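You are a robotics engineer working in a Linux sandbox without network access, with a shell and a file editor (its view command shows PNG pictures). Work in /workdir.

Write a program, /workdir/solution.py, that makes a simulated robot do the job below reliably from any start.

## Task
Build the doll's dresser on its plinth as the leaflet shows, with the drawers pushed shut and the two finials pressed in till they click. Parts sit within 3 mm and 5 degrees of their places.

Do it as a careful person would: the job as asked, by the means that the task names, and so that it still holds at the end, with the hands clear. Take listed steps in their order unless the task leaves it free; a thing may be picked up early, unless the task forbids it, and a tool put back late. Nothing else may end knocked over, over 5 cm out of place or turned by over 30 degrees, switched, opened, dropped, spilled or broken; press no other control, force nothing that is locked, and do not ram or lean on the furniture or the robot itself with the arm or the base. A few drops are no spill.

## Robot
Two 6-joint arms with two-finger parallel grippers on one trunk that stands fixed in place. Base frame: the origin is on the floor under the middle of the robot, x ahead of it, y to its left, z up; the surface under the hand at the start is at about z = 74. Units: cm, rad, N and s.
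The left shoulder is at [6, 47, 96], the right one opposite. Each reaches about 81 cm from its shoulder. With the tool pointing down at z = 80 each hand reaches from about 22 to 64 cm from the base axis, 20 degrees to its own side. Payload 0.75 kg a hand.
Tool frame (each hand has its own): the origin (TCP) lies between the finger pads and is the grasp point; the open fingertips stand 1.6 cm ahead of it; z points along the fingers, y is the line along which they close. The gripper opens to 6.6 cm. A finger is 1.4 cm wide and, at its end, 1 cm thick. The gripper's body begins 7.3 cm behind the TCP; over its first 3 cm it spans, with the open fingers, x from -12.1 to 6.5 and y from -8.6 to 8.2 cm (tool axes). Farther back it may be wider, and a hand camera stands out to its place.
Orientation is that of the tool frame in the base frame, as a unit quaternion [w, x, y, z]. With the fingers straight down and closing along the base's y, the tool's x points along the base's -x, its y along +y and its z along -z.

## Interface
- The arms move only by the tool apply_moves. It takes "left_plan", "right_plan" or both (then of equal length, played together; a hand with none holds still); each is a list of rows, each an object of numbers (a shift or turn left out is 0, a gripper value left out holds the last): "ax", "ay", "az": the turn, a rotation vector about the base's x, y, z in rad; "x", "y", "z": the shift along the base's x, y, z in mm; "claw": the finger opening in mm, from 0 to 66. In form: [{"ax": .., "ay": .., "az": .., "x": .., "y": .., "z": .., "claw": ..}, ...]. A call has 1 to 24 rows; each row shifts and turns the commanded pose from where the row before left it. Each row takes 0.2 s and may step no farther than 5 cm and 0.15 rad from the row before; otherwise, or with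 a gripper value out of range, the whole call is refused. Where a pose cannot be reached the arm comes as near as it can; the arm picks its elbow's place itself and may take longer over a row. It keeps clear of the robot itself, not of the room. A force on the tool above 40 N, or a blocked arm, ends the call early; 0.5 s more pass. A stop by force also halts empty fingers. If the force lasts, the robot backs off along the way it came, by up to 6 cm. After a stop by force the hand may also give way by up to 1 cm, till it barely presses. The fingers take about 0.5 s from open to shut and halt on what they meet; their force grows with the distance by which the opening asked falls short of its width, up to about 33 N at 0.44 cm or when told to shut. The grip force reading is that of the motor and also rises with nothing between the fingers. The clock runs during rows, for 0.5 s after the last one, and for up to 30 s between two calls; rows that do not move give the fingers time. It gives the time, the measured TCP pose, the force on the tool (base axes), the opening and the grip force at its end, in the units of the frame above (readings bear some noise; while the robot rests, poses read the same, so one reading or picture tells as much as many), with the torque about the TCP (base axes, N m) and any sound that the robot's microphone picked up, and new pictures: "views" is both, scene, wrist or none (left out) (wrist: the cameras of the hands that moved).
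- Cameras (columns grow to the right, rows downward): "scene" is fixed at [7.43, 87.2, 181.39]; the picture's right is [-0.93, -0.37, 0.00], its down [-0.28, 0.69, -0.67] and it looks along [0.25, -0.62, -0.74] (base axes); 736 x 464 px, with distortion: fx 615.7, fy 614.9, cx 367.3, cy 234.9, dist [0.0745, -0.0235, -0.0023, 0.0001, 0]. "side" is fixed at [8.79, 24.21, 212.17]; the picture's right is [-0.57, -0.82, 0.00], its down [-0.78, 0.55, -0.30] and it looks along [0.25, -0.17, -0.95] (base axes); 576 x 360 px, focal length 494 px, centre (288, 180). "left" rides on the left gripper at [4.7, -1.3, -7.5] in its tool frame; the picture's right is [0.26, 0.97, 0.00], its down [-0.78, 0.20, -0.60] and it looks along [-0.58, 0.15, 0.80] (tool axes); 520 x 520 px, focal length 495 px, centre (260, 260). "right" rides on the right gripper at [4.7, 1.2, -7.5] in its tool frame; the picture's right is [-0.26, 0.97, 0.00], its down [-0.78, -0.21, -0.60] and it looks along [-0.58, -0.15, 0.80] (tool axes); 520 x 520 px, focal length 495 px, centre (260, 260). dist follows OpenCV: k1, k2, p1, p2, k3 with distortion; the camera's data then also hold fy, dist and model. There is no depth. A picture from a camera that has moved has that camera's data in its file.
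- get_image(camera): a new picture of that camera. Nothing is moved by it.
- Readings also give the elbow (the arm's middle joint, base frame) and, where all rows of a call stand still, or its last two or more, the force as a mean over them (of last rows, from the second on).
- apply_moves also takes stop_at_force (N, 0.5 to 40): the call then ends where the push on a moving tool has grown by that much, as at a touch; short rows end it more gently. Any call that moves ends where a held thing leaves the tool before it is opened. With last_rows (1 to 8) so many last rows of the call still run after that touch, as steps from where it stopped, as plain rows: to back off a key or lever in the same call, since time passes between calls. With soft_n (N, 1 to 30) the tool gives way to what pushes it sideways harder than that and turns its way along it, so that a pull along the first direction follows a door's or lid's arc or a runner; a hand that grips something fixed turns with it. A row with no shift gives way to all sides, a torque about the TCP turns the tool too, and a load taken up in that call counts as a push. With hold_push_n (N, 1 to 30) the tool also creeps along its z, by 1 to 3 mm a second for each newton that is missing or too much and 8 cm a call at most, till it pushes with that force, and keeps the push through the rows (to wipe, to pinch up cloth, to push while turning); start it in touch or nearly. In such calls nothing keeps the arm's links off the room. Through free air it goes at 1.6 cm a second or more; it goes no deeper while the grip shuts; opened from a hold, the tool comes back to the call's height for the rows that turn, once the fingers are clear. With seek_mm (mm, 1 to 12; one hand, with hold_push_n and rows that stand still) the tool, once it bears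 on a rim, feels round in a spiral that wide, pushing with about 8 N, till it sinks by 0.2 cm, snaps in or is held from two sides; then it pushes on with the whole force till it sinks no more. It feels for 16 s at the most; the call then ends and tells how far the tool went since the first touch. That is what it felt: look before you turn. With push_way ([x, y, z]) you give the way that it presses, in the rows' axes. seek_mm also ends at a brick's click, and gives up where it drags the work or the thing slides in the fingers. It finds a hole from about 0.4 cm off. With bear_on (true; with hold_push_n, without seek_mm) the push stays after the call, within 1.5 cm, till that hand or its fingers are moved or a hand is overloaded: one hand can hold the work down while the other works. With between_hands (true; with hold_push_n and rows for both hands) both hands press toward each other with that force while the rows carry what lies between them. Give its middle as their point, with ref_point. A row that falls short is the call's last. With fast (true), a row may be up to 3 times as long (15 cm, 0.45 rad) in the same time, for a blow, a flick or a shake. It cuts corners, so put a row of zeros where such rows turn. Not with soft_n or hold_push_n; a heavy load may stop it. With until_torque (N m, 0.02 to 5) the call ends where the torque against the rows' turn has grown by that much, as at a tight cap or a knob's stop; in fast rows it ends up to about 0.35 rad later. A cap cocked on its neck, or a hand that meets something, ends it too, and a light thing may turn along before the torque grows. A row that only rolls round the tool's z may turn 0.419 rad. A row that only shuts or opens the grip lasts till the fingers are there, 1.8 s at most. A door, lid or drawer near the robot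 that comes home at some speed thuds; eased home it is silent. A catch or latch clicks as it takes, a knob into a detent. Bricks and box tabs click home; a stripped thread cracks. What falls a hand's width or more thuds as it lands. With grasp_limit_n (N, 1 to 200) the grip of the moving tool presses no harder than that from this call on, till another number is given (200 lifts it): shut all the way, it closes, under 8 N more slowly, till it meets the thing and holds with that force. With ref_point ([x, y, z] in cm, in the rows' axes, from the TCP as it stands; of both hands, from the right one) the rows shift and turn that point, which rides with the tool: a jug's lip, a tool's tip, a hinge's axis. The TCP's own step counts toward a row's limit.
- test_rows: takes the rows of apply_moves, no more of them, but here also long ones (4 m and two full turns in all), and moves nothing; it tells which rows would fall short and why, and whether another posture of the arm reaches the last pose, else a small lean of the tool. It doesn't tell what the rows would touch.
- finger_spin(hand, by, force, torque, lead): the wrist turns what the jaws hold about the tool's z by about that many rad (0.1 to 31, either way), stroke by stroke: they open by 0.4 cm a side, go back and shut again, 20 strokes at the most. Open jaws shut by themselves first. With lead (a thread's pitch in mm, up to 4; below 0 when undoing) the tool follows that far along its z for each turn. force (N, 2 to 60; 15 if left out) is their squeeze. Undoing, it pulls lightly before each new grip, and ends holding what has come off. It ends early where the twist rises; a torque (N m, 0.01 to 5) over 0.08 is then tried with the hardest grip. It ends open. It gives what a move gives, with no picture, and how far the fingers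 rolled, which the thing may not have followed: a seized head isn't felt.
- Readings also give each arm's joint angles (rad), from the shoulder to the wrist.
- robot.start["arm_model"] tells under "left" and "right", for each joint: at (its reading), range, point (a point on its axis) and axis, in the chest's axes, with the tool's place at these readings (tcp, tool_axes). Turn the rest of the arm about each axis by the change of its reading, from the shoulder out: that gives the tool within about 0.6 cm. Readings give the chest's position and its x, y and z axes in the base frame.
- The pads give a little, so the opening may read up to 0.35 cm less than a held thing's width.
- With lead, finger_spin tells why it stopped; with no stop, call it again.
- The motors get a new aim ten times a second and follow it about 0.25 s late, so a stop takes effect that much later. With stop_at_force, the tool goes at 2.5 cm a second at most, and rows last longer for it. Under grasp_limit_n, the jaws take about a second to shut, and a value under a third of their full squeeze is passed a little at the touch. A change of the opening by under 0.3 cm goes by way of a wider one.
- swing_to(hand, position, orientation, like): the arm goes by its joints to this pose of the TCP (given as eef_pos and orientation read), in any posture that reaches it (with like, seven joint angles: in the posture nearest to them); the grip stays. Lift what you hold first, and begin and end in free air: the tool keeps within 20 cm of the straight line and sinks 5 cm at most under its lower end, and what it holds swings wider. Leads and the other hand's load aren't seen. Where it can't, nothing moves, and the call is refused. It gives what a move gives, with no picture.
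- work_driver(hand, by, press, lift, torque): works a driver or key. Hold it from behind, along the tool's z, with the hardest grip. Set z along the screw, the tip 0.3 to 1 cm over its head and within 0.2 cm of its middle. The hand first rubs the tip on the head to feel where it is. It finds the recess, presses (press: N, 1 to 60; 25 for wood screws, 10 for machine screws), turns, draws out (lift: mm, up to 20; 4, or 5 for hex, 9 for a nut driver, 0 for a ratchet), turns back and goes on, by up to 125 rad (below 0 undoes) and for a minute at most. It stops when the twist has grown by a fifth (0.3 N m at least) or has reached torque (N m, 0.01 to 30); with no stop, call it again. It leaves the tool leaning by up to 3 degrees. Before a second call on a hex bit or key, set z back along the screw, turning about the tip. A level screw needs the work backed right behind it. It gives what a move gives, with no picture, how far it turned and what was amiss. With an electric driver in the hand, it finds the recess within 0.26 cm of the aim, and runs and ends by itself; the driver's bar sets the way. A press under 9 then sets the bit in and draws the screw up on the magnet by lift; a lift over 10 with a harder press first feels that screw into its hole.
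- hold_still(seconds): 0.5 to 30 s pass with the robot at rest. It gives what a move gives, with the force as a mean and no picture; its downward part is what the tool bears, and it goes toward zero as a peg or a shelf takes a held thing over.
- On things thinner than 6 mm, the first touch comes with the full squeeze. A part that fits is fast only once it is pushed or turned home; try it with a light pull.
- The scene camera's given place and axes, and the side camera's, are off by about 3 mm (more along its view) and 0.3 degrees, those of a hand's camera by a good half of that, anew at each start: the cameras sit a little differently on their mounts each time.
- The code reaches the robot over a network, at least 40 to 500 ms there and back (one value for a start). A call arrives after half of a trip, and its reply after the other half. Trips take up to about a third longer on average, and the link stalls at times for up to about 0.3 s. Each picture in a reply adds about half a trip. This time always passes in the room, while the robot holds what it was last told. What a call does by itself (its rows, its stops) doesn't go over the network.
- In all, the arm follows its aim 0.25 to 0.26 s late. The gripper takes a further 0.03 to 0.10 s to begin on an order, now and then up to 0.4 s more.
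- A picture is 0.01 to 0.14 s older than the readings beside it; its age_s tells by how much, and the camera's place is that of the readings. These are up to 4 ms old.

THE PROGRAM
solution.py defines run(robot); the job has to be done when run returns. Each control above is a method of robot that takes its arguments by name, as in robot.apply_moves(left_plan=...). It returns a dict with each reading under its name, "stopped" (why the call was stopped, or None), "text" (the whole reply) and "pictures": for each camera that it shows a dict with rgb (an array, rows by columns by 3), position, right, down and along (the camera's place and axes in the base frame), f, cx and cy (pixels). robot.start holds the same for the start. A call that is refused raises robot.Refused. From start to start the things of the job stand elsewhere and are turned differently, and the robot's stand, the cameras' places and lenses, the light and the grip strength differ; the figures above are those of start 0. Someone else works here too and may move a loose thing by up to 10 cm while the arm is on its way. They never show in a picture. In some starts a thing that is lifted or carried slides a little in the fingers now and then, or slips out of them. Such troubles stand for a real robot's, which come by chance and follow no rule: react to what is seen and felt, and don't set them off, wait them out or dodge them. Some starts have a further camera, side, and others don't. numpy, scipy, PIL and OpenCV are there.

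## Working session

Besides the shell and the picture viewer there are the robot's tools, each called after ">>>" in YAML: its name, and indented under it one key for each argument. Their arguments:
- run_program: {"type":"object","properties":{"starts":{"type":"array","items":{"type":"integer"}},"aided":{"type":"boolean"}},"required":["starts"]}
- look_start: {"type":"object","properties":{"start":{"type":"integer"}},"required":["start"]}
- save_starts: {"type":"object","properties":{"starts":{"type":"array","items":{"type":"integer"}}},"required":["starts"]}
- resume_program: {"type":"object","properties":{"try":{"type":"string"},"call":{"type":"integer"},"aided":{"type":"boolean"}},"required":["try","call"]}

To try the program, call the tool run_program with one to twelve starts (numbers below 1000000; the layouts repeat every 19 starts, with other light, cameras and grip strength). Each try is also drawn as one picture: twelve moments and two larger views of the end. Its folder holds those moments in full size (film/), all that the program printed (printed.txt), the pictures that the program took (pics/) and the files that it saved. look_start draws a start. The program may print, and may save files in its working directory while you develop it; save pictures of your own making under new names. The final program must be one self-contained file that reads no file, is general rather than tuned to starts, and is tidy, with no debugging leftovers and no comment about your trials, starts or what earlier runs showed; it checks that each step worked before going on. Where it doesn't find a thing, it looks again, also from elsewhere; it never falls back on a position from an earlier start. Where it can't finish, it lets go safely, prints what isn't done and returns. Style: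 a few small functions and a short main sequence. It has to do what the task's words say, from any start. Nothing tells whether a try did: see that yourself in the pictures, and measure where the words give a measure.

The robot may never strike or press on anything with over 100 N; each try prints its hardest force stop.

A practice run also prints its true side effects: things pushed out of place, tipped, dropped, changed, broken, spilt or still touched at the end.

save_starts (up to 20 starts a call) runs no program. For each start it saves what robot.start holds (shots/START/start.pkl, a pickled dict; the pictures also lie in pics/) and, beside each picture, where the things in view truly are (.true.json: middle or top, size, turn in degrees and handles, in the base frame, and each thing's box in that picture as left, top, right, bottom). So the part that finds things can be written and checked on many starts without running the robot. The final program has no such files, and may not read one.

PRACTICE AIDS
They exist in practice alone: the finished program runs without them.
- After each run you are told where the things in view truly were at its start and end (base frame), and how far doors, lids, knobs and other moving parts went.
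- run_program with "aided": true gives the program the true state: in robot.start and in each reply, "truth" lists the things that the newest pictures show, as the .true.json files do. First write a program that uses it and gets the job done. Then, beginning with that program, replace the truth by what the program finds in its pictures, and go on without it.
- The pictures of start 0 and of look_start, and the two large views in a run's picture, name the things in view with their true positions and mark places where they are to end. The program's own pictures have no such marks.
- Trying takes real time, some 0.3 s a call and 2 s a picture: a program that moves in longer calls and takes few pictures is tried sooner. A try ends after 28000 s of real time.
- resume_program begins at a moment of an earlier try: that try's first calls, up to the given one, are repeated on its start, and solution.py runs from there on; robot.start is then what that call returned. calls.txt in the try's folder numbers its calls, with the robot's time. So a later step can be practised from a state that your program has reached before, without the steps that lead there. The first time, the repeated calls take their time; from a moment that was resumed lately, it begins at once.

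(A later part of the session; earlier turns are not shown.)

```bash
cd /workdir && wc -l src/*.py && cat src/f_cell.py
```

```text
    65 src/a_math.py
   205 src/b_shapes.py
   105 src/c_things.py
   212 src/d_arm.py
   250 src/e_vision.py
   240 src/f_cell.py
   188 src/g_room.py
   234 src/h_plan.py
   387 src/i_skills.py
   183 src/j_main.py
  2069 total

# ---------------------------------------------------------------- finding things

HEEL = np.array([1.9, 0, 1.4])
RESTS = [turn(X, a) for a in (0, 180, 90, -90)] + [turn(Y, a) for a in (90, -90)]


def resting_poses(shape, yaw_step):
    """The ways in which a part can lie on the mat, at the origin."""
    for rest in RESTS[-1:] if shape.is_round else RESTS:
        corners = place(rest, shape.starts)
        height = -corners[:, 2].min()
        foot = np.ptp(corners[corners[:, 2] < .05 - height], axis=0)
        if foot[:2].max() > height and (foot[:2].min() > height or np.ptp(corners[:, 2]) < 1.5):
            yield from (shift(z=height) @ turn(Z, yaw) @ rest for yaw in range(0, 360, yaw_step))


def on_mat(point, margin=0):
    return (abs(point[..., :2] - (-6, 0)) < np.add((15, 34), margin)).all()


class Misfit:
    """Where a view shows other colours than the known things should give, and what would explain that."""

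    def __init__(self, view, things):
        self.view = view.halved()
        self.drawing = draw(self.view, things)
        self.actual, expected = tint(self.view.rgb), tint(self.drawing.colours)[self.drawing.face]
        self.usable = (self.drawing.face > 0) & ~self.drawing.hidden
        for name in ("mat", "table"):
            ground = self.usable & np.isin(self.drawing.owners[self.drawing.face], [i for i, t in enumerate(things) if t.name == name])
            if ground.sum() > 2000:
                expected[ground] += np.median((self.actual - expected)[ground], axis=0).clip(-.25, .25)
        self.error = np.where(self.usable, np.minimum(np.square(self.actual - expected).sum(2), .25), 0)

    def spots(self):
        """The middles of the patches on or near the mat that are not explained, the largest first."""
        patches = cv2.morphologyEx(np.uint8(self.error > .06), cv2.MORPH_OPEN, np.ones((4, 4)))
        _, _, stats, middles = cv2.connectedComponentsWithStats(patches)
        return [middles[i] for i in np.argsort(-stats[1:, 4]) + 1
                if stats[i, 4] > 40 and on_mat(self.view.on_plane(middles[i], 0), (2, 12))]

    def best_near(self, name, T, reach):
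        """How much a part explains at best when slid from T by up to reach pixels, and its pose then."""
        drawing = draw(self.view, [Thing(name, T)])
        shown = np.uint8((drawing.face > 0) & ((drawing.near > .9 * self.drawing.near) | self.drawing.hidden))
        x, y, width, height = cv2.boundingRect(shown)
        if not width:
            return 0, T
        tints, gain = np.round(tint(drawing.colours)[drawing.face[y:y + height, x:x + width]] * 3), 0
        shown, window = shown[y:y + height, x:x + width] > 0, np.s_[y:y + height + 2 * reach, x:x + width + 2 * reach]
        for kind in np.unique(tints[shown], axis=0):
            mask = shown & (tints == kind).all(2)
            colour = tint(drawing.colours)[drawing.face[y:y + height, x:x + width][mask]].mean(0)
            after = np.minimum(np.square(self.actual - colour).sum(2) * .5, .25) * self.usable
            gain = gain + cv2.matchTemplate(np.pad(np.float32(self.error - after), reach)[window], np.float32(mask), cv2.TM_CCORR)
        pixel = self.view.project(T[:3, 3]) + np.array(np.unravel_index(gain.argmax(), gain.shape))[::-1] - reach
        return gain.max(), pose(self.view.on_plane(pixel, T[2, 3]), T[:3, :3])


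def find_kit(picture):
    """The kit's frame in the robot's, from the green mat and what is fixed on it, or None."""
    given, height = camera_pose(picture), 76.5
    view = View(picture, Thing("camera", given))
    grid = np.moveaxis(np.mgrid[0:110:.5, -80:80:.5, height:height + 1][..., 0], 0, -1)
    from_above = cv2.remap(view.rgb, np.float32(view.project(grid)), None, cv2.INTER_LINEAR)
    redness, yellowness = np.moveaxis(tint(from_above), -1, 0)
    green = np.float32((redness < -.12) & (yellowness > -.12) & (from_above[..., 1] > 35))
    outline, options = np.moveaxis(np.mgrid[-42:42:.5, -42:42:.5, 0:1][..., 0], 0, -1), []
    for yaw in range(-45, 46):
        beyond = (abs(place(shift(6) @ turn(Z, -yaw), outline.reshape(-1, 3))[:, :2]) - (15, 34)).max(1)
        fits = cv2.matchTemplate(green, np.float32((beyond < 0) - 1. * ((beyond > 0) & (beyond < 3))).reshape(168, 168), cv2.TM_CCORR)
        options.append((fits.max(), yaw, *np.unravel_index(fits.argmax(), fits.shape)))
    _, yaw, row, column = max(options)
    view.camera.expect(inv(shift(*grid[row + 84, column + 84]) @ turn(Z, yaw)) @ given, spread(2, 2, 2, .01, .01, .03))
    things = [Thing(name, np.eye(4)) for name in ("mat", "table")] + [Thing(name, shift(*at)) for name, *at in HOLDERS]
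    _, in_view, found = fit([view], things, [view.camera], ((8, 6), (4, 3), (3,)))
    kit = given @ inv(view.camera.pose)
    if found > .4 * in_view:
        return pose(kit[:3, 3], rotation(Z, np.arctan2(kit[1, 0], kit[0, 0])))


class Cell:
    """The arms and all that is known to be around them."""

    def __init__(self, robot, kit):
        self.robot, self.setbacks, self.views = robot, 0, []
        self.arms = left, right = [Arm(robot, name, kit) for name in ("left", "right")]
        left.other, right.other = right, left
        self.fixtures = [Thing(name, np.eye(4)) for name in ("mat", "table")]
        self.keep_off = [Thing("platform", inv(kit)), Thing("leaflet", shift(11, 0, -1.8) @ turn(Y, 30))]
        self.parts = [Thing(name, shift(*at), IN_HOLDER) for name, *at in HOLDERS]
        self.parts[0].goal, self.parts[0].doubt = self.parts[0].pose, IN_PLACE

    @property
    def lost(self):
        return sorted(KIT - collections.Counter(part.name for part in self.parts))

    @property
    def held(self):
        return [part for part in self.parts if part.holder]

    @property
    def open_steps(self):
        return [step for step in STEPS if not self.built(step)]

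    def built(self, step):
        return next((part for part in self.parts if np.array_equal(part.goal, step.goal)), None)

    def load(self, arm):
        return next((part for part in self.parts if part.holder is arm), None)

    def scenery(self, but=None):
        return self.fixtures + [part for part in self.parts if part is not but] + [p for arm in self.arms for p in arm.parts()]

    def obstacles(self, but=None):
        return self.fixtures + self.keep_off + [part for part in self.parts if part is not but and not part.holder]

    def photo(self, arm):
        return View(self.robot.get_image(camera=arm.name)["pictures"][arm.name], arm.camera)

    def look(self, *arms):
        """Corrects the arms and the parts by new pictures of these arms' cameras."""
        self.study([self.photo(arm) for arm in arms])

    def study(self, views):
        self.views, loaded_last = views, sorted(views, key=lambda view: bool(self.load(view.camera.holder)))
        for count, view in enumerate(loaded_last):
            self.align(view, loaded_last[:count] if self.load(view.camera.holder) else [])
        for arm, doubt in zip(self.arms, fit(views, self.scenery(), self.arms + self.parts, together=self.sway()).doubts):
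            arm.home, arm.doubt = arm.error, doubt + .02 * DRIFT
        for view in views:
            self.tell_colours(view)

    def sway(self):
        """The likely step of the arms and the parts when a held part, if it is in touch, tips the dresser back."""
        standing = [part for part in self.parts if part.goal is not None and part.name != "plinth"]
        touched = any(room(place(part.where, part.shape.points)[None], 0, standing) < .25 for part in self.held)
        steps = [np.r_[np.cross(Y, part.home[:3, 3] - HEEL), Y] * (part in standing) for part in self.parts]
        return .03 * touched * np.concatenate([np.zeros(18), *steps])

    def align(self, view, onlookers):
        """Lays the drawing on a picture by the arm that took it, and on those that show what this arm holds;
        from several beginnings if it fits poorly."""
        arm, things, options = view.camera.holder, self.scenery(), []
        steps = [rough_aim(view, things, arm), np.zeros(9), *dice.multivariate_normal(np.zeros(9), 1.5 * arm.doubt, 10)]
        for error in arm.error + np.array(steps):
            arm.nudge(error - arm.error)
            _, in_view, found = fit([view, *onlookers], things, [arm], ((14, 8), (4, 3)))
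            options.append((2.5 * found - in_view - 2 * arm.from_home() @ inv(arm.doubt) @ arm.from_home(), arm.error))
            if found > .65 * in_view:
                break
        arm.nudge(max(options, key=lambda option: option[0])[1] - arm.error)

    def tell_colours(self, view):
        """Names each loose drawer by the colour that its front has shown so far."""
        things, (redness, yellowness) = self.scenery(), np.moveaxis(tint(view.rgb), -1, 0)
        drawing, votes = draw(view, things), np.int8(redness > .55) - (yellowness < -.3)
        for index, part in enumerate(things):
            if part.name in DRAWERS and part.goal is None and part.seen:
                front = np.flatnonzero(drawing.owners == index)[:6]
                part.redness += votes[np.isin(drawing.face, front) & ~drawing.hidden].sum()
                part.name = DRAWERS[int(part.redness < 0)] if abs(part.redness) > 20 else part.name

    def calibrate(self, view):
        """Finds how a hand's camera sits on its mount, by the fingertips in its picture."""
        camera, fingers, options = view.camera, view.camera.holder.parts(), []
        fingers[0].doubt = fingers[1].doubt = IN_PLACE
        for x, y in itertools.product((0, -.25, .25), repeat=2):
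            camera.pose = camera.home @ shift(x, y)
            doubts, in_view, found = fit([view], fingers, [camera])
            options.append((3 * found - in_view, camera.pose, doubts[0]))
        _, camera.pose, camera.doubt = max(options, key=lambda option: option[0])

    def fitting(self, views, candidates, but=None):
        """Lays the edges of candidates for a part on the pictures', and sorts them, the best first."""
        for part in candidates:
            fit(views, self.scenery(but) + [part], [part], ((10, 6), (4, 3)))
        return sorted(candidates, key=lambda part: -part.merit)

    def resting_at(self, view, spot, height):
        """Where a point lies that is seen at a spot and is so high above the dresser, the mat or the table."""
        for part in sorted([part for part in self.parts if part.goal is not None], key=lambda part: -part.goal[2, 3]):
            at = view.on_plane(spot, part.goal[2, 3] + part.shape.high[2] + height)
            if part.shape.high[2] < 1 and (abs(at - part.goal[:3, 3]) < part.shape.high)[:2].all():
                return at
        at = view.on_plane(spot, height)
        return at if on_mat(at) else view.on_plane(spot, height - 1.8)

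    def on_top(self, view, name, T):
        """The pose nearest to T, on the way to the camera, in which a part is free of the known things."""
        way = view.camera.where[:3, 3] - T[:3, 3]
        poses = pose(np.outer(np.arange(0, 5, .2), way / way[2])) @ T
        return poses[np.argmax(room(place(poses, SHAPES[name].points), 0, self.obstacles()) > -.05)]

    def identify(self, view, misfit, spot):
        """The lost part that explains a spot of the picture: upright on the mat, in its holder or in the dresser,
        or, if that fits clearly better, fallen anyhow and on anything."""
        def ranked(options):
            return [(name, T) for gain, T, name in sorted(options, key=lambda option: -option[0]) if gain > 5]

        def borne_out(candidates):
            return [part for part in self.fitting([view], candidates) if part.clearly_seen and gain_of(part) > 5
                    and not any(part.overlaps(known) for known in self.parts)]

        def gain_of(part):
            return misfit.best_near(part.name, part.pose, 1)[0]

        berths = [(name, shift(*at)) for name, *at in HOLDERS] + [(step.name, step.goal) for step in STEPS]
        options = [(*misfit.best_near(name, T, 1), name) for name, T in berths if name in self.lost]
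        for name in self.lost:
            for T in resting_poses(SHAPES[name], 20):
                if T[2, 2] > -.9 or "shelf" not in name:
                    T = pose(self.resting_at(misfit.view, spot, T[2, 3]), T[:3, :3])
                    options.append((*misfit.best_near(name, T, 20), name))
        upright = [Thing(name, T, ON_MAT) for name, T in ranked(options) if T[2, 2] > .9][:5]
        fallen = [Thing(name, self.on_top(view, name, T), ASTRAY) for name, T in ranked(options)[:8]]
        best = max(borne_out(upright), key=gain_of, default=None)
        return next((part for part in borne_out(fallen) if not best or part.merit > 1.2 * best.merit + part.enough_edges), best)

    def search(self, view):
        """Looks in one picture for the lost parts."""
        tried = []
        while self.lost and len(tried) < 6:
            misfit = Misfit(view, self.scenery())
            spots = [spot for spot in misfit.spots() if all(norm(spot - old) > 12 for old in tried)]
            if not spots:
                return
            tried.append(spots[0])
            part = self.identify(view, misfit, spots[0])
            if part:
                part.expect(part.pose, part.doubt if part.name in DRAWERS else ASTRAY)
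                self.parts.append(part)
                self.tell_colours(view)

    def seek(self, parts):
        """Takes parts for lost, and looks for them in the last pictures."""
        self.parts = [part for part in self.parts if part not in parts]
        for view in self.views if parts else ():
            self.search(view)
```

```bash
cd /workdir && cat src/a_math.py src/b_shapes.py src/c_things.py
```

```text
"""Builds the doll's dresser. Units: cm, rad, N. Poses are 4 x 4 matrices in the kit's frame:
origin on the mat under the plinth, x towards the dresser's back, y to the left, z up."""
import collections
import contextlib
import functools
import itertools
import re

import cv2
import numpy as np
from scipy.linalg import block_diag
from scipy.sparse.csgraph import dijkstra
from scipy.spatial.transform import Rotation

inv, norm = np.linalg.inv, np.linalg.norm
X, Y, Z = np.eye(3)
dice = np.random.default_rng(0)


class Mishap(Exception):
    """A step went otherwise than planned; it is begun again from what the cameras show."""


# ---------------------------------------------------------------- poses

def pose(at=(0, 0, 0), axes=np.eye(3)):
    T = np.zeros(np.broadcast_shapes(np.shape(at)[:-1], np.shape(axes)[:-2]) + (4, 4))
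    T[..., :3, :3], T[..., :3, 3], T[..., 3, 3] = axes, at, 1
    return T


def shift(x=0, y=0, z=0):
    return pose((x, y, z))


def rotation(axis, angle):
    cross, angle = np.cross(np.eye(3), axis), np.asarray(angle)[..., None, None]
    return np.eye(3) + np.sin(angle) * cross + (1 - np.cos(angle)) * (cross @ cross)


def turn(axis, degrees):
    return pose(axes=rotation(axis, np.radians(degrees)))


def moved(T, step):
    """T shifted by step[:3] and turned about its own origin by the rotation vector step[3:]."""
    return pose(T[:3, 3] + step[:3], Rotation.from_rotvec(step[3:]).as_matrix() @ T[:3, :3])


def step_to(A, B):
    """The step for which moved(A, step) is B."""
    return np.r_[B[:3, 3] - A[:3, 3], Rotation.from_matrix(B[:3, :3] @ A[:3, :3].T).as_rotvec()]


def place(T, points):
    return np.asarray(points) @ np.swapaxes(T[..., :3, :3], -1, -2) + (T[:, None, :3, 3] if T.ndim > 2 else T[:3, 3])


def unit(v):
    return v / np.maximum(norm(v, axis=-1, keepdims=True), 1e-9)


def spread(*sigmas):
    return np.diag(np.square(sigmas, dtype=float))



# ---------------------------------------------------------------- shapes

WOOD, WHITE, BROWN, GREEN, TEAL, RED, BLUE, GOLD, BLACK, PALE = np.array([
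    (240, 205, 155), (250, 245, 230), (115, 75, 52), (72, 112, 80), (85, 150, 140),
    (175, 56, 48), (66, 100, 180), (235, 180, 30), (40, 38, 40), (215, 205, 200)], float)
POSTS = (-6.2, 0, 6.2)


def rectangle(x, y, half_x, half_y):
    return [(x + a * half_x, y + b * half_y) for a, b in ((-1, -1), (1, -1), (1, 1), (-1, 1))]


def circle(x, y, radius):
    return [(x + radius * np.cos(a), y + radius * np.sin(a)) for a in np.arange(12) * np.pi / 6]


def bevelled(corners):
    """An outline in which each corner given as (x, y, bevel) is cut off."""
    xy = np.array([c[:2] for c in corners], float)
    outline = []
    for corner, here, before, after in zip(corners, xy, np.roll(xy, 1, 0), np.roll(xy, -1, 0)):
        outline += [here + corner[2] * unit(p - here) for p in (before, after)] if len(corner) > 2 else [here]
    return outline


def ring(outline, z):
    return np.c_[np.array(outline, float), np.full(len(outline), z)]


def band(low, high, colour):
    """The faces between two rings. A face is (its rings, its colour)."""
    return [([np.array([low[i - 1], low[i], high[i], high[i - 1]])], colour) for i in range(len(low))]


def board(corners, z0, z1, colour=WOOD, top=None, bottom=None, holes=()):
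    """The faces of an outline raised from z0 to z1. A hole is (outline, upper bevel, lower bevel)."""
    outline = bevelled(corners)
    faces = band(ring(outline, z0), ring(outline, z1), colour)
    upper, lower = [ring(outline, z1)], [ring(outline, z0)[::-1]]
    for hole, above, below in holes:
        hole = np.array(hole)[::-1]
        rings = [ring(hole + wider * np.sign(hole - hole.mean(0)), z)
                 for wider, z in ((below, z0), (0, z0 + below), (0, z1 - above), (above, z1))]
        for low, high, shade in zip(rings, rings[1:], (.8, .55, .8)):
            faces += band(low, high, colour * shade) if high[0, 2] > low[0, 2] else []
        upper.append(rings[-1])
        lower.append(rings[0][::-1])
    return faces + [(upper, colour if top is None else top), (lower, colour if bottom is None else bottom)]


def turned_on_lathe(profile, colour):
    rings = [ring(circle(0, 0, radius), z) for z, radius in profile]
    faces = [face for low, high in zip(rings, rings[1:]) for face in band(low, high, colour)]
    return faces + [([rings[0][::-1]], colour), ([rings[-1]], colour)]


def placed_faces(T, faces):
    return [([place(T, r) for r in rings], colour) for rings, colour in faces]


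def box_faces(box, colour, top=None):
    x0, x1, y0, y1, z0, z1 = box
    return board([(x0, y0), (x1, y0), (x1, y1), (x0, y1)], z0, z1, colour, top)


def centred(x, y, half_x, half_y, z0, z1):
    return x - half_x, x + half_x, y - half_y, y + half_y, z0, z1


def skin(box, spacing):
    """Points all over the surface of a box (x0, x1, y0, y1, z0, z1)."""
    low, high = np.reshape(box, (3, 2)).T
    steps = [np.linspace(a, b, int(np.ceil((b - a) / spacing)) + 1) for a, b in zip(low, high)]
    points = np.array(list(itertools.product(*steps)))
    return points[(np.isclose(points, low) | np.isclose(points, high)).any(1)]


class Shape:
    """Flat coloured faces for the cameras, and boxes for the planner.
    On a round shape, the faces of one colour form one patch with no edges in it."""

    def __init__(self, faces, boxes=(), is_round=False):
        self.rings, self.is_round = [rings for rings, _ in faces], is_round
        self.colours = np.array([colour for _, colour in faces])
        self.patches = (self.colours == self.colours[:, None]).all(2).argmax(1) if is_round else np.arange(len(faces))
        self.normals = unit(np.array([np.cross(r[0], np.roll(r[0], -1, 0)).sum(0) for r in self.rings]))
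        self.anchors = np.array([r[0][0] for r in self.rings])
        self.starts = np.vstack([r for rings in self.rings for r in rings])
        self.ends = np.vstack([np.roll(r, -1, 0) for rings in self.rings for r in rings])
        self.face_of = np.concatenate([np.full(len(r), i) for i, rings in enumerate(self.rings) for r in rings])
        self.low, self.high = self.starts.min(0), self.starts.max(0)
        self.boxes = np.reshape(boxes, (-1, 3, 2)).astype(float)

    def points(self):
        return np.vstack([skin(box, 1) for box in self.boxes])


def block_shape(colour, *boxes):
    return Shape([face for box in boxes for face in box_faces(box, colour)], boxes)


def notch(at, mouth, half=.33):
    return [(mouth, at + half, .15), (0, at + half), (0, at - half), (mouth, at - half, .15)]


def upright_shape(depth, height, foot, head, notches):
    """A side: half its depth and height, the spans of its two tenons, the heights of its notches."""
    tip = height + .9
    corners = [(-depth, -height), (foot[0], -height), (foot[0], -tip, .15), (foot[1], -tip, .15),
               (foot[1], -height), (depth, -height), (depth, height), (head[1], height), (head[1], tip, .15),
               (head[0], tip, .15), (head[0], height), (-depth, height)]
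    corners += [corner for at in notches for corner in notch(at, -depth, .34)]
    boxes = [centred(0, 0, depth, .3, -height, height), (*foot, -.3, .3, -tip, 0), (*head, -.3, .3, 0, tip)]
    return Shape(placed_faces(turn(X, 90), board(corners, -.3, .3)), boxes)


def shelf_shape(depth, notches):
    corners = [(-depth, -7.1), (depth, -7.1)] + [c for at in notches for c in notch(at, depth)[::-1]]
    return Shape(board(corners + [(depth, 7.1), (-depth, 7.1)], -.28, .28), [centred(0, 0, depth, 7.1, -.28, .28)])


def slab_shape(depth, length, height, top, holes):
    return Shape(board(rectangle(0, 0, depth, length), -height, height, top=top, holes=holes),
                 [centred(0, 0, depth, length, -height, height)])


def drawer_shape(colour):
    front, floor = centred(-1.4, 0, .2, 2.75, -1.53, 1.53), centred(.7, 0, 1.9, 2.45, -1.53, -1.23)
    outline = [(-1.2, -2.75), (2.9, -2.75, .2), (2.9, 2.75, .2), (-1.2, 2.75)]
    walls = board(outline + [(-1.2, 2.45), (2.6, 2.45), (2.6, -2.45), (-1.2, -2.45)], -1.53, 1.53)
    knob = turned_on_lathe([(-2.85, .45), (-2.8, .56), (-2.68, .64), (-2.3, .64), (-2.18, .5), (-2.18, .3), (-1.6, .3)], WOOD)
    boxes = [front, floor, (2.6, 2.9, -2.75, 2.75, -1.53, 1.53), centred(-2.25, 0, .65, .65, -.65, .65)]
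    boxes += [centred(.85, y, 2.05, .15, -1.53, 1.53) for y in (-2.6, 2.6)]
    return Shape(box_faces(front, colour) + walls + box_faces(floor, .7 * WOOD) + placed_faces(turn(Y, 90), knob),
                 boxes)


def panel_shape():
    corners = [(*corner, .15) for corner in rectangle(0, 0, 8.5, 5.5)]
    return Shape(placed_faces(turn(Y, 90), board(corners, -.25, .25, top=TEAL, bottom=TEAL)),
                 [centred(0, 0, .25, 5.5, -8.5, 8.5)])


def finial_shape():
    head = turned_on_lathe([(-.76, .7), (-.52, .7), (-.37, .44), (.04, .7), (.91, .7), (1.6, .15)], GOLD)
    return Shape(head + turned_on_lathe([(-1.6, .17), (-1.4, .3), (-.76, .3)], WOOD),
                 [centred(0, 0, .6, .6, -.76, 1.5), centred(0, 0, .28, .28, -1.6, 0)], is_round=True)


def mat_shape():
    """The mat with the tray and the holders that are fixed to it."""
    mat = (-21, 9, -34, 34, -1.8, 0)
    holders = [centred(0, 0, 3.73, 7.92, 0, .78), centred(6.8, 25.5, .87, 6.13, 0, 2.18)]
    holders += [centred(-16.5, y, 1.95, .95, 0, 1.1) for y in (12.5, 17.2, 21.9)]
    holders += [centred(-16.6, y, 1.35, .95, 0, 1.1) for y in (27, 31.5)]
    holders += [centred(x, -30.8, .95, .95, 0, 1.1) for x in (.5, 6)]
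    holders += [centred(x, y + side, depth, .4, 0, .8) for x, y, depth, apart in (
        (-17.55, -18.2, 1.05, 3.2), (-11, -18.2, 1.5, 5.45), (-3.2, -18.2, 1.8, 3.2), (5.25, -18.2, 2.35, 3.2),
        (.85, 21.5, 1.05, 3.2)) for side in (-apart, apart)]
    return Shape(box_faces(mat, .7 * WOOD, GREEN) + [f for box in holders for f in box_faces(box, BROWN)],
                 [mat] + holders)


def finger_ring(z):
    """The corners of a finger's section at z in the tool's frame; y counts from where it touches a held thing."""
    x0, x1, y0, y1 = [np.interp(z, (-7.3, -4.8, -3.6, 1.64), column) for column in (
        (-2.3, -3, -2.05, -.16), (1.9, 2.6, 1.82, .835), (.55, .55, .52, 0), (2.9, 2.9, 2.68, .207))]
    return ring([(x0, y0), (x1, y0), (x1, y1), (x0, y1)], z)


def finger_shape(side, *heights):
    rings = [(finger_ring(z) * (1, side, 1))[::side] for z in heights]
    faces = [face for low, high in zip(rings, rings[1:]) for face in band(low, high, BLACK)]
    return Shape(faces + [([rings[-1]], BLACK)])


GROOVE = rectangle(2.235, 0, .28, 5.53)
SHAPES = {
    "mat": mat_shape(),
    "plinth": slab_shape(2.9, 7.1, .7, WOOD, [(rectangle(-.5, y, 1.32, .32), .11, 0) for y in POSTS]
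                         + [(GROOVE, .11, 0)]),
    "cupboard side": upright_shape(2.25, 3.5, (-1.45, 1.15), (-1.75, -.35), [.025]),
    "drawer shelf": shelf_shape(2.25, POSTS),
    "worktop": slab_shape(2.9, 7.3, .5, WHITE, [(rectangle(-1.4, y, .72, .32), 0, .11) for y in POSTS]
                          + [(rectangle(.8, y, .72, .32), .11, 0) for y in POSTS[::2]] + [(GROOVE, .11, 0)]),
    "back panel": panel_shape(),
    "red drawer": drawer_shape(RED),
    "blue drawer": drawer_shape(BLUE),
    "rack side": upright_shape(1.2, 4, (-.7, .7), (-.5, .5), [1.55, -1.25]),
    "plate shelf": shelf_shape(1.2, POSTS[::2]),
    "cornice": slab_shape(1.85, 7.3, .5, WHITE, [(rectangle(0, y, .52, .32), 0, .11) for y in POSTS[::2]]
                          + [(circle(0, y, .32), 0, 0) for y in (-4, 4)]),
    "finial": finial_shape(),
    "table": block_shape(PALE, (-24, 40, -55, 55, -8, -1.8)),
    "leaflet": block_shape(PALE, (0, 30, -37, 17, 0, 40)),
    "platform": block_shape(BLACK, (-30, 19, -65, 65, 60, 83.5)),
    "hand": block_shape(BLACK, (-3.1, 3, -7.8, 7.8, -9.8, -7.3), (-11.7, 2, -3, 3, -13.5, -9.1),
                        (-3.5, 3.5, -3.5, 3.5, -23, -13), (4.5, 6.1, -2.2, 2.2, -9, -7.7)),
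    **{("fingertip", side): finger_shape(side, -1.5, 1.64) for side in (-1, 1)},
    **{("finger", side): finger_shape(side, -7.3, -4.8, -3.6, -1.5) for side in (-1, 1)},
}


# ---------------------------------------------------------------- things and steps

IN_PLACE = spread(.07, .07, .05, .015, .015, .012)
WOBBLY = spread(.09, .22, .05, .035, .02, .015)
IN_HOLDER = spread(.12, .12, .03, .02, .015, .02)
ON_MAT = spread(.5, .5, .04, .015, .015, .12)
ASTRAY = spread(.8, .8, .8, .15, .15, .15)
LET_GO = spread(.2, .2, .2, .04, .04, .04)
GRIPPED = spread(.2, .06, .2, .02, .06, .02)
ASKEW = spread(.6, .3, .6, .15, .15, .15)


class Thing:
    """Its pose is in the kit's frame or, while an arm holds it, in that tool's.
    Before each look it is believed to be at home, with the covariance doubt."""

    def __init__(self, name, at, doubt=None, holder=None):
        self.name, self.goal, self.width, self.redness, self.clicked = name, None, None, 0, False
        self.edges_in_view = self.edges_found = 0
        self.expect(at, doubt, holder)

    def expect(self, at, doubt, holder=None):
        self.pose, self.home, self.doubt, self.holder = at, at, doubt, holder

    def adopt(self, other):
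        self.pose, self.edges_found, self.edges_in_view = other.pose, other.edges_found, other.edges_in_view

    @property
    def lying(self):
        return self.doubt is ON_MAT or self.doubt is ASTRAY

    @property
    def shape(self):
        return SHAPES[self.name]

    @property
    def where(self):
        return self.holder.where @ self.pose if self.holder else self.pose

    @property
    def enough_edges(self):
        return min(20, 2.7 * norm(self.shape.high - self.shape.low))

    @property
    def seen(self):
        return self.edges_found > max(.6 * self.enough_edges, .45 * self.edges_in_view)

    @property
    def clearly_seen(self):
        return self.edges_found > max(self.enough_edges, .62 * self.edges_in_view)

    @property
    def missed(self):
        return self.edges_in_view > 1.5 * self.enough_edges and self.edges_found < .35 * self.edges_in_view

    @property
    def merit(self):
        return 3 * self.edges_found - self.edges_in_view

    def fits_better_than(self, other):
        """Whether this pose of a thing is clearly the truer; it needs more edges if none speak against the other."""
        shares = [thing.edges_found / (thing.edges_in_view + 4) for thing in (self, other)]
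        refuted = other.edges_in_view - other.edges_found > self.enough_edges / 2
        return self.merit > other.merit + self.enough_edges * (.5 if refuted else 4) and shares[0] > shares[1] + .1

    def overlaps(self, other):
        points = place(inv(other.where) @ self.where, self.shape.points)
        return ((points > other.shape.low - .1) & (points < other.shape.high + .1)).all(1).mean() > .3

    def twists(self):
        return np.kron(np.eye(2), self.holder.where[:3, :3] if self.holder else np.eye(3))

    def from_home(self):
        return step_to(self.home, self.pose)

    def nudge(self, step):
        self.pose = moved(self.pose, step)


HOLDERS = [("plinth", 0, 0, .7), ("drawer shelf", -3.5, -18.2, 1.1), ("worktop", 5.2, -18.2, 1.3),
           ("back panel", 6.8, 25.5, 8.5), ("cornice", -11, -18.2, 1.3),
           *[("cupboard side", -16.35, y, 4.6) for y in (12.5, 17.2, 21.9)],
           *[("rack side", -16.6, y, 5.1) for y in (27, 31.5)],
           *[("plate shelf", x, y, 1.1) for x, y in ((-17.5, -18.2), (.9, 21.5))],
           *[("finial", x, -30.8, 1.84) for x in (.5, 6)]]
DRAWERS = ["red drawer", "blue drawer"]
KIT = collections.Counter([name for name, *_ in HOLDERS] + 2 * DRAWERS)

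# A part goes in along `way` and meets its mates at each gate, a distance before its goal.
# One that is slid in is aimed `high`, since it would tip its mates by bearing down on them, and is
# let go `short` of the goal. A fingertip can push it home at `spot` on the part, with about `force`.
Step = collections.namedtuple("Step", "name goal way mates gates spot force short high", defaults=(1.5, 0, 0))
STEPS = [
    *[Step("cupboard side", shift(-.35, y, 4.9), -Z, "plinth", [.9], (.8, 0, 3.5)) for y in POSTS],
    Step("drawer shelf", shift(-.35, 0, 4.92), X, "cupboard side", [4.5, 2.25], (-2.25, 1.6, 0), 0, 1.45, .08),
    Step("worktop", shift(0, 0, 8.9), -Z, "cupboard side", [.9], (-.4, 0, .5)),
    Step("back panel", shift(2.235, 0, 8.9), -Z, "worktop", [9, 4.8, .95], (0, 0, 8.5)),
    *[Step(name, shift(-.95, y, z), X, "cupboard side", [4.55], (-2.85, 0, 0), 0, 1.8, .08)
      for name, z in (("red drawer", 2.93), ("blue drawer", 6.75)) for y in (-3.1, 3.1)],
    *[Step("rack side", shift(.8, y, 13.4), -Z, "worktop", [.9], (0, 0, 4.9)) for y in POSTS[::2]],
    *[Step("plate shelf", shift(.8, 0, z), X, "rack side", [2.4, 1.2], (-1.2, 0, 0), 0, .65, .07) for z in (12.15, 14.95)],
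    Step("cornice", shift(.8, 0, 17.9), -Z, "rack side", [.9], (0, 0, .5)),
    *[Step("finial", shift(.8, y, 19.16), -Z, "cornice", [.85], (0, 0, 1.6), 4) for y in (4, -4)],
]
```

```bash
cd /workdir && cat src/e_vision.py
```

```text
# ---------------------------------------------------------------- seeing

Drawing = collections.namedtuple("Drawing", "near face colours normals patches owners hidden")
Edges = collections.namedtuple("Edges", "owner point normal tints contrast clarity width worth slack")
Fit = collections.namedtuple("Fit", "doubts edges_in_view edges_found")
HUE_FIRST = np.eye(3) - .6 / 3


def camera_pose(picture):
    axes = Rotation.from_matrix(np.array([picture[k] for k in ("right", "down", "along")]).T)
    return pose(picture["position"], axes.as_matrix())


class View:
    """A picture without distortion, and the camera (a Thing) that took it."""

    def __init__(self, picture, camera):
        self.rgb, self.camera, self.f = picture["rgb"], camera, picture["f"]
        self.centre = np.array([picture["cx"], picture["cy"]]) - .5
        if "dist" in picture:
            lens = [np.array([(self.f, 0, self.centre[0]), (0, fy, self.centre[1]), (0, 0, 1)])
                    for fy in (picture["fy"], self.f)]
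            self.rgb = cv2.undistort(self.rgb, lens[0], np.array(picture["dist"]), None, lens[1])
        self.size = np.array(self.rgb.shape[1::-1])

    def halved(self):
        rgb = cv2.resize(self.rgb, None, fx=.5, fy=.5, interpolation=cv2.INTER_AREA)
        return View(dict(rgb=rgb, f=self.f / 2, **dict(zip(("cx", "cy"), (self.centre + .5) / 2))), self.camera)

    def pixels(self, local):
        return local[..., :2] / local[..., 2:] * self.f + self.centre

    def project(self, points):
        return self.pixels(place(inv(self.camera.where), points))

    def on_plane(self, pixel, height):
        """Where the ray through a pixel meets a level plane."""
        C = self.camera.where
        ray = C[:3, :3] @ np.append((pixel - self.centre) / self.f, 1)
        return C[:3, 3] + ray * (height - C[2, 3]) / ray[2]


def before_lens(corners, nearest=1.5):
    if corners[:, 2].min() > nearest:
        return corners
    kept = []
    for a, b in zip(corners, np.roll(corners, -1, 0)):
        kept += [a] if a[2] > nearest else []
        kept += [a + (b - a) * (nearest - a[2]) / (b[2] - a[2])] if (a[2] > nearest) != (b[2] > nearest) else []
    return np.reshape(kept, (-1, 3))


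def draw(view, things):
    """Which face each pixel should show (0: none), its inverse depth, and where the robot is in the way."""
    near, face = np.zeros(view.size[::-1], np.float32), np.zeros(view.size[::-1], np.int32)
    u, v = [((np.arange(n) - c) / view.f).astype(np.float32) for n, c in zip(view.size, view.centre)]
    colours, facing, patches, owners = [np.full((1, 3), np.nan)], [np.zeros((1, 3))], [[0]], [-1]
    for index, thing in enumerate(things):
        shape, M = thing.shape, inv(view.camera.where) @ thing.where
        normals, first = shape.normals @ M[:3, :3].T, len(owners)
        offsets = (normals * place(M, shape.anchors)).sum(1)
        colours.append(shape.colours * (.6 + .4 * shape.normals @ thing.where[2, :3]).clip(.35)[:, None])
        facing.append(normals)
        patches.append(first + shape.patches)
        owners += [index] * len(normals)
        corners = place(M, shape.starts)
        if (corners[:, :2] > corners[:, 2:] * (u[-1], v[-1])).all(0).any() or \
                (corners[:, :2] < corners[:, 2:] * (u[0], v[0])).all(0).any():
            continue
        for i in np.flatnonzero(offsets < -1e-6):
            rings = [view.pixels(r) for r in (before_lens(place(M, r)) for r in shape.rings[i]) if len(r) > 2]
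            if not rings:
                continue
            (x0, y0), (x1, y1) = np.clip([rings[0].min(0), rings[0].max(0) + 2], 0, view.size).astype(int)
            if x1 > x0 and y1 > y0:
                outline = [np.round((r - (x0, y0)) * 16).astype(np.int32) for r in rings]
                inside = cv2.fillPoly(np.zeros((y1 - y0, x1 - x0), np.uint8), outline, 1, shift=4)
                a, b, c = (normals[i] / offsets[i]).astype(np.float32)
                plane = a * u[x0:x1] + (b * v[y0:y1, None] + c)
                front = (inside > 0) & (plane > near[y0:y1, x0:x1])
                near[y0:y1, x0:x1][front], face[y0:y1, x0:x1][front] = plane[front], first + i
    owners = np.array(owners)
    robot = np.array([is_robot(thing) for thing in things] + [False])[owners][face]
    hidden = cv2.dilate(robot.astype(np.uint8), np.ones((11, 11))) > 0
    return Drawing(near, face, np.vstack(colours), np.vstack(facing), np.concatenate(patches), owners, hidden)


def is_robot(thing):
    return thing.holder is not None and thing.doubt is None


def tint(rgb):
    """Colour without brightness, as two numbers."""
    r, g, b = np.moveaxis(np.log(np.float32(rgb) + 12), -1, 0)
    return np.stack([r - g, (r + g) / 2 - b], -1)


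def edge_samples(view, shape, M):
    """Points along the edges of a shape that stands at M before the camera, about 5 pixels apart,
    with the number of the edge that each lies on."""
    ends = [view.pixels(np.maximum(place(M, end), (-np.inf, -np.inf, 5))) for end in (shape.starts, shape.ends)]
    counts = np.clip(norm(ends[1] - ends[0], axis=1) / 5 + .6, 0, 150).astype(int)
    edge = np.repeat(np.arange(len(counts)), counts)
    share = (np.arange(len(edge)) - np.repeat(np.cumsum(counts) - counts, counts) + .5) / counts[edge]
    return shape.starts[edge] + share[:, None] * (shape.ends - shape.starts)[edge], edge


def visible_edges(view, things):
    """Points on the things' edges that the view should show, with the colours on their two sides.
    Inside corners are left out, as shadows blur them."""
    drawing, found = draw(view, things), []
    patch = drawing.patches[drawing.face]
    for index, thing in enumerate(things):
        if is_robot(thing) or thing.name == "table":
            continue
        shape, M = thing.shape, inv(view.camera.where) @ thing.where
        points, edge = edge_samples(view, shape, M)
        local = place(M, points)
        at = view.pixels(np.maximum(local, (-np.inf, -np.inf, 1)))
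        keep = (local[:, 2] > 2) & (at > 5).all(1) & (at < view.size - 6).all(1)
        points, edge, local, at = points[keep], edge[keep], local[keep], at[keep]
        along = unit(shape.ends - shape.starts)[edge] @ M[:3, :3].T
        normal = unit(view.pixels(local + .01 * along) - at)[:, ::-1] * (-1, 1)
        far_in, inner, outer, far_out = [tuple(np.round(at + d * normal).astype(int).T[::-1])
                                         for d in (-2.5, -1.5, 1.5, 2.7)]
        own, beyond = shape.face_of[edge] + np.argmax(drawing.owners == index), drawing.face[outer]
        keep = (patch[inner] == drawing.patches[own]) & (patch[inner] == patch[far_in]) & ~drawing.hidden[inner]
        keep &= (patch[outer] != patch[inner]) & (patch[outer] == patch[far_out])
        keep &= ((drawing.normals[own] * local).sum(1) < 0) & (drawing.near[outer] * (local[:, 2] - .25) < 1)
        parallel = (drawing.normals[own] * drawing.normals[beyond]).sum(1) > .8
        keep &= ~parallel | (drawing.near[outer] * (local[:, 2] + .4) < 1) \
            | (norm(unit(drawing.colours[own]) - unit(drawing.colours[beyond]), axis=1) > .03)
        rays = np.c_[(np.transpose(far_out[::-1]) - view.centre) / view.f, np.ones(len(own))]
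        proud = ((rays - drawing.near[far_out][:, None] * local) * drawing.normals[own]).sum(1)
        keep &= proud < 1e-5 + .1 * parallel * drawing.near[far_out]
        faces = np.c_[drawing.face[far_in], beyond]
        found.append([a[keep] for a in (np.full(len(edge), index), points, at, normal, faces, local[:, 2])])
    owner, points, at, normals, faces, depths = map(np.concatenate, zip(*found))
    across = at[:, None, None] + np.multiply.outer((-1, 1), np.arange(3, 20))[..., None] * normals[:, None, None]
    across = np.clip(np.round(across).astype(int), 0, view.size - 1)
    widths = 3 + np.cumprod(patch[across[..., 1], across[..., 0]] == drawing.patches[faces, None], 2).sum(2).min(1)
    rays = unit(np.c_[(at - view.centre) / view.f, np.ones(len(at))])
    glancing = (drawing.normals[faces] * rays[:, None]).sum(2, keepdims=True) > -.15
    sides = np.where(glancing, np.nan, drawing.colours[faces])
    cast = (tint(view.rgb[::4, ::4]) - tint(drawing.colours)[drawing.face[::4, ::4]])[~drawing.hidden[::4, ::4]]
    tints = tint(sides) + np.nanmedian(np.vstack([cast, (0, 0)]), axis=0).clip(-.15, .15)
    contrast = np.nan_to_num(np.log((sides[:, 1] + 12) / (sides[:, 0] + 12))) @ HUE_FIRST
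    hued = norm(tints[:, 0] - tints[:, 1], axis=1) > .2
    clarity = np.where(hued, 1, np.clip(2 * norm(contrast, axis=1), .12, .6))
    worth = np.where(hued, 1, np.where(drawing.owners[faces[:, 1]] == owner, .8 * clarity, .7))
    slack = 1.1 + .02 * view.f / depths
    return Edges(owner, points, normals, tints, contrast, clarity, np.where(hued, np.inf, widths), worth, slack)


def edge_points(things, edges):
    poses = np.array([thing.where for thing in things])[edges.owner]
    return (poses[:, :3, :3] @ edges.point[..., None])[..., 0] + poses[:, :3, 3]


def match(view, things, edges, radius):
    """For each edge point the best fitting edge of the picture within radius pixels, and its strength."""
    if not len(edges.owner):
        return np.zeros((0, 2)), np.zeros(0)
    at, steps = view.project(edge_points(things, edges)), np.arange(-radius - 2.5, radius + 2.51, .5)
    grid = np.float32(at[:, None] + steps[:, None] * edges.normal[:, None])
    smooth = cv2.GaussianBlur(np.float32(view.rgb), (0, 0), max(.7, radius / 10))
    colours = cv2.remap(smooth, grid, None, cv2.INTER_LINEAR, borderMode=cv2.BORDER_REPLICATE)
    change = (colours[:, 2:] - colours[:, :-2])[:, 3:-3]
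    likeness = (unit(change / (colours[:, 4:-4] + 12) @ HUE_FIRST) * unit(edges.contrast)[:, None]).sum(2)
    tints, lit, clarity = tint(colours), np.clip((colours.mean(2) - 15) / 30, 0, 1), edges.clarity[:, None]
    likeness += (likeness > 0) * (1 - likeness) * .6 * (1 - np.minimum(lit[:, :-8], lit[:, 8:]))
    strength = norm(change, axis=2) * (clarity * np.maximum(likeness, 0) ** 2 + .3 * (1 - clarity))
    leeway = .07 + .2 * np.square(edges.tints).sum(2)
    off_colour = sum(lit[side] * np.nan_to_num(np.square(tints[side] - edges.tints[:, [k]]).sum(2) / leeway[:, [k]])
                     for k, side in enumerate((np.s_[:, :-10], np.s_[:, 10:])))
    before, here, after, offsets = strength[:, :-2], strength[:, 1:-1], strength[:, 2:], steps[5:-5]
    trust = np.maximum(np.exp(-off_colour), .1) * np.clip((here - 2) / 20, 0, 1.5)
    merit = ((here >= before) & (here > after)) * trust * np.exp(-(offsets / radius) ** 2)
    best = np.arange(len(at)), merit.argmax(1)
    between = .25 * (before - after)[best] / np.minimum((before + after - 2 * here)[best], -1e-6)
    offset = offsets[best[1]] + np.clip(between, -.5, .5)
    return at + offset[:, None] * edges.normal, (merit[best] > 0) * (edges.width >= radius) * np.minimum(trust[best], 1)


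def misses_and_slopes(view, things, edges, targets, free):
    """How far in pixels each edge point lies off its match, and how that changes with each free number."""
    points, C = edge_points(things, edges), view.camera.where
    local = place(inv(C), points)
    miss = ((targets - view.pixels(local)) * edges.normal).sum(1)
    slope = np.c_[edges.normal, -(edges.normal * local[:, :2]).sum(1) / local[:, 2]] * view.f / local[:, 2:] @ C[:3, :3].T
    columns = []
    for body in free:
        carries = np.array([body in (thing, thing.holder) for thing in things], float)[edges.owner]
        carries -= body in (view.camera, view.camera.holder)
        columns.append(carries[:, None] * np.c_[slope, np.cross(points - body.where[:3, 3], slope)] @ body.twists())
    return miss, np.hstack(columns)


def fit(views, things, free, rounds=((14, 9), (6, 4), (3,)), together=0):
    """Moves the free arms, cameras and things, within their doubts and along a step that they may take together,
    till their edges lie on the pictures'. Gives the doubts that remain and counts the edges that took part."""
    prior = inv(block_diag(*[body.doubt for body in free]) + np.outer(together, together))
    cuts = np.cumsum([len(body.doubt) for body in free])
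    for radii in rounds:
        outlines = [visible_edges(view, things) for view in views]
        for radius in radii:
            matches = [match(view, things, edges, radius) for view, edges in zip(views, outlines)]
            for _ in range(3):
                weight, pull = prior.copy(), -prior @ np.concatenate([body.from_home() for body in free])
                tally = np.zeros((2, len(things)))
                for view, edges, (targets, strength) in zip(views, outlines, matches):
                    miss, slopes = misses_and_slopes(view, things, edges, targets, free)
                    weighted = slopes.T * (strength / (1 + (miss / (radius / 5)) ** 2) / max(2, radius / 3) ** 2)
                    weight, pull = weight + weighted @ slopes, pull + weighted @ miss
                    hits, worth = (abs(miss) < edges.slack) & (strength > .05), edges.worth * slopes.any(1)
                    tally += [np.bincount(edges.owner, worth * counted, len(things)) for counted in (1, hits)]
                for body, step in zip(free, np.split(np.linalg.solve(weight, pull), cuts)):
                    body.nudge(step)
    for thing, counts in zip(things, tally.T):
        if thing in free:
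            thing.edges_in_view, thing.edges_found = counts
    doubts, spans = inv(weight), np.split(np.arange(len(weight)), cuts[:-1])
    return Fit([doubts[np.ix_(span, span)] for span in spans], *tally.sum(1))


def rough_aim(view, things, body):
    """The step of body, which carries the camera, that best lays a blurred drawing on the picture."""
    def detail(rgb):
        small = np.log(cv2.resize(rgb.astype(np.float32), None, fx=.5, fy=.5, interpolation=cv2.INTER_AREA) + 20)
        return cv2.GaussianBlur(small, (0, 0), .8) - cv2.GaussianBlur(small, (0, 0), 4)

    half, C = view.halved(), view.camera.where
    drawing = draw(half, things)
    riding = np.array([thing.holder is body for thing in things] + [False])[drawing.owners][drawing.face]
    usable = cv2.erode(np.uint8(~(drawing.hidden | riding))[::2, ::2], np.ones((5, 5)))[..., None]
    expected = detail(np.nan_to_num(drawing.colours, nan=150)[drawing.face]) * usable
    actual = cv2.copyMakeBorder(detail(half.rgb) * usable, *[20] * 4, cv2.BORDER_CONSTANT)
    twists, ahead = body.twists(), C[:3, 3] + 30 * C[:3, 2] - body.where[:3, 3]
    slide = C[:3, :2].T @ (twists[:3] + np.cross(twists[3:].T, ahead).T) * -view.f / 4 / 30
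    slopes = np.vstack([slide, np.degrees(C[:3, 2] @ twists[3:])])
    doubt = slopes @ body.doubt @ slopes.T + np.eye(3) * .3
    rolls = np.linspace(-2.4, 2.4, 9) * np.sqrt(doubt[2, 2])
    changes = np.array([(x, y, roll) for roll in rolls for y in range(-20, 21) for x in range(-20, 21)])
    rolled = [cv2.warpAffine(expected, cv2.getRotationMatrix2D(tuple(half.centre / 2), roll, 1), expected.shape[1::-1])
              for roll in rolls]
    merit = np.ravel([cv2.matchTemplate(actual, drawn, cv2.TM_CCORR) for drawn in rolled])
    merit *= np.exp(-(changes @ inv(doubt) * changes).sum(1) / 80)
    return body.doubt @ slopes.T @ inv(doubt) @ changes[merit.argmax()]
```

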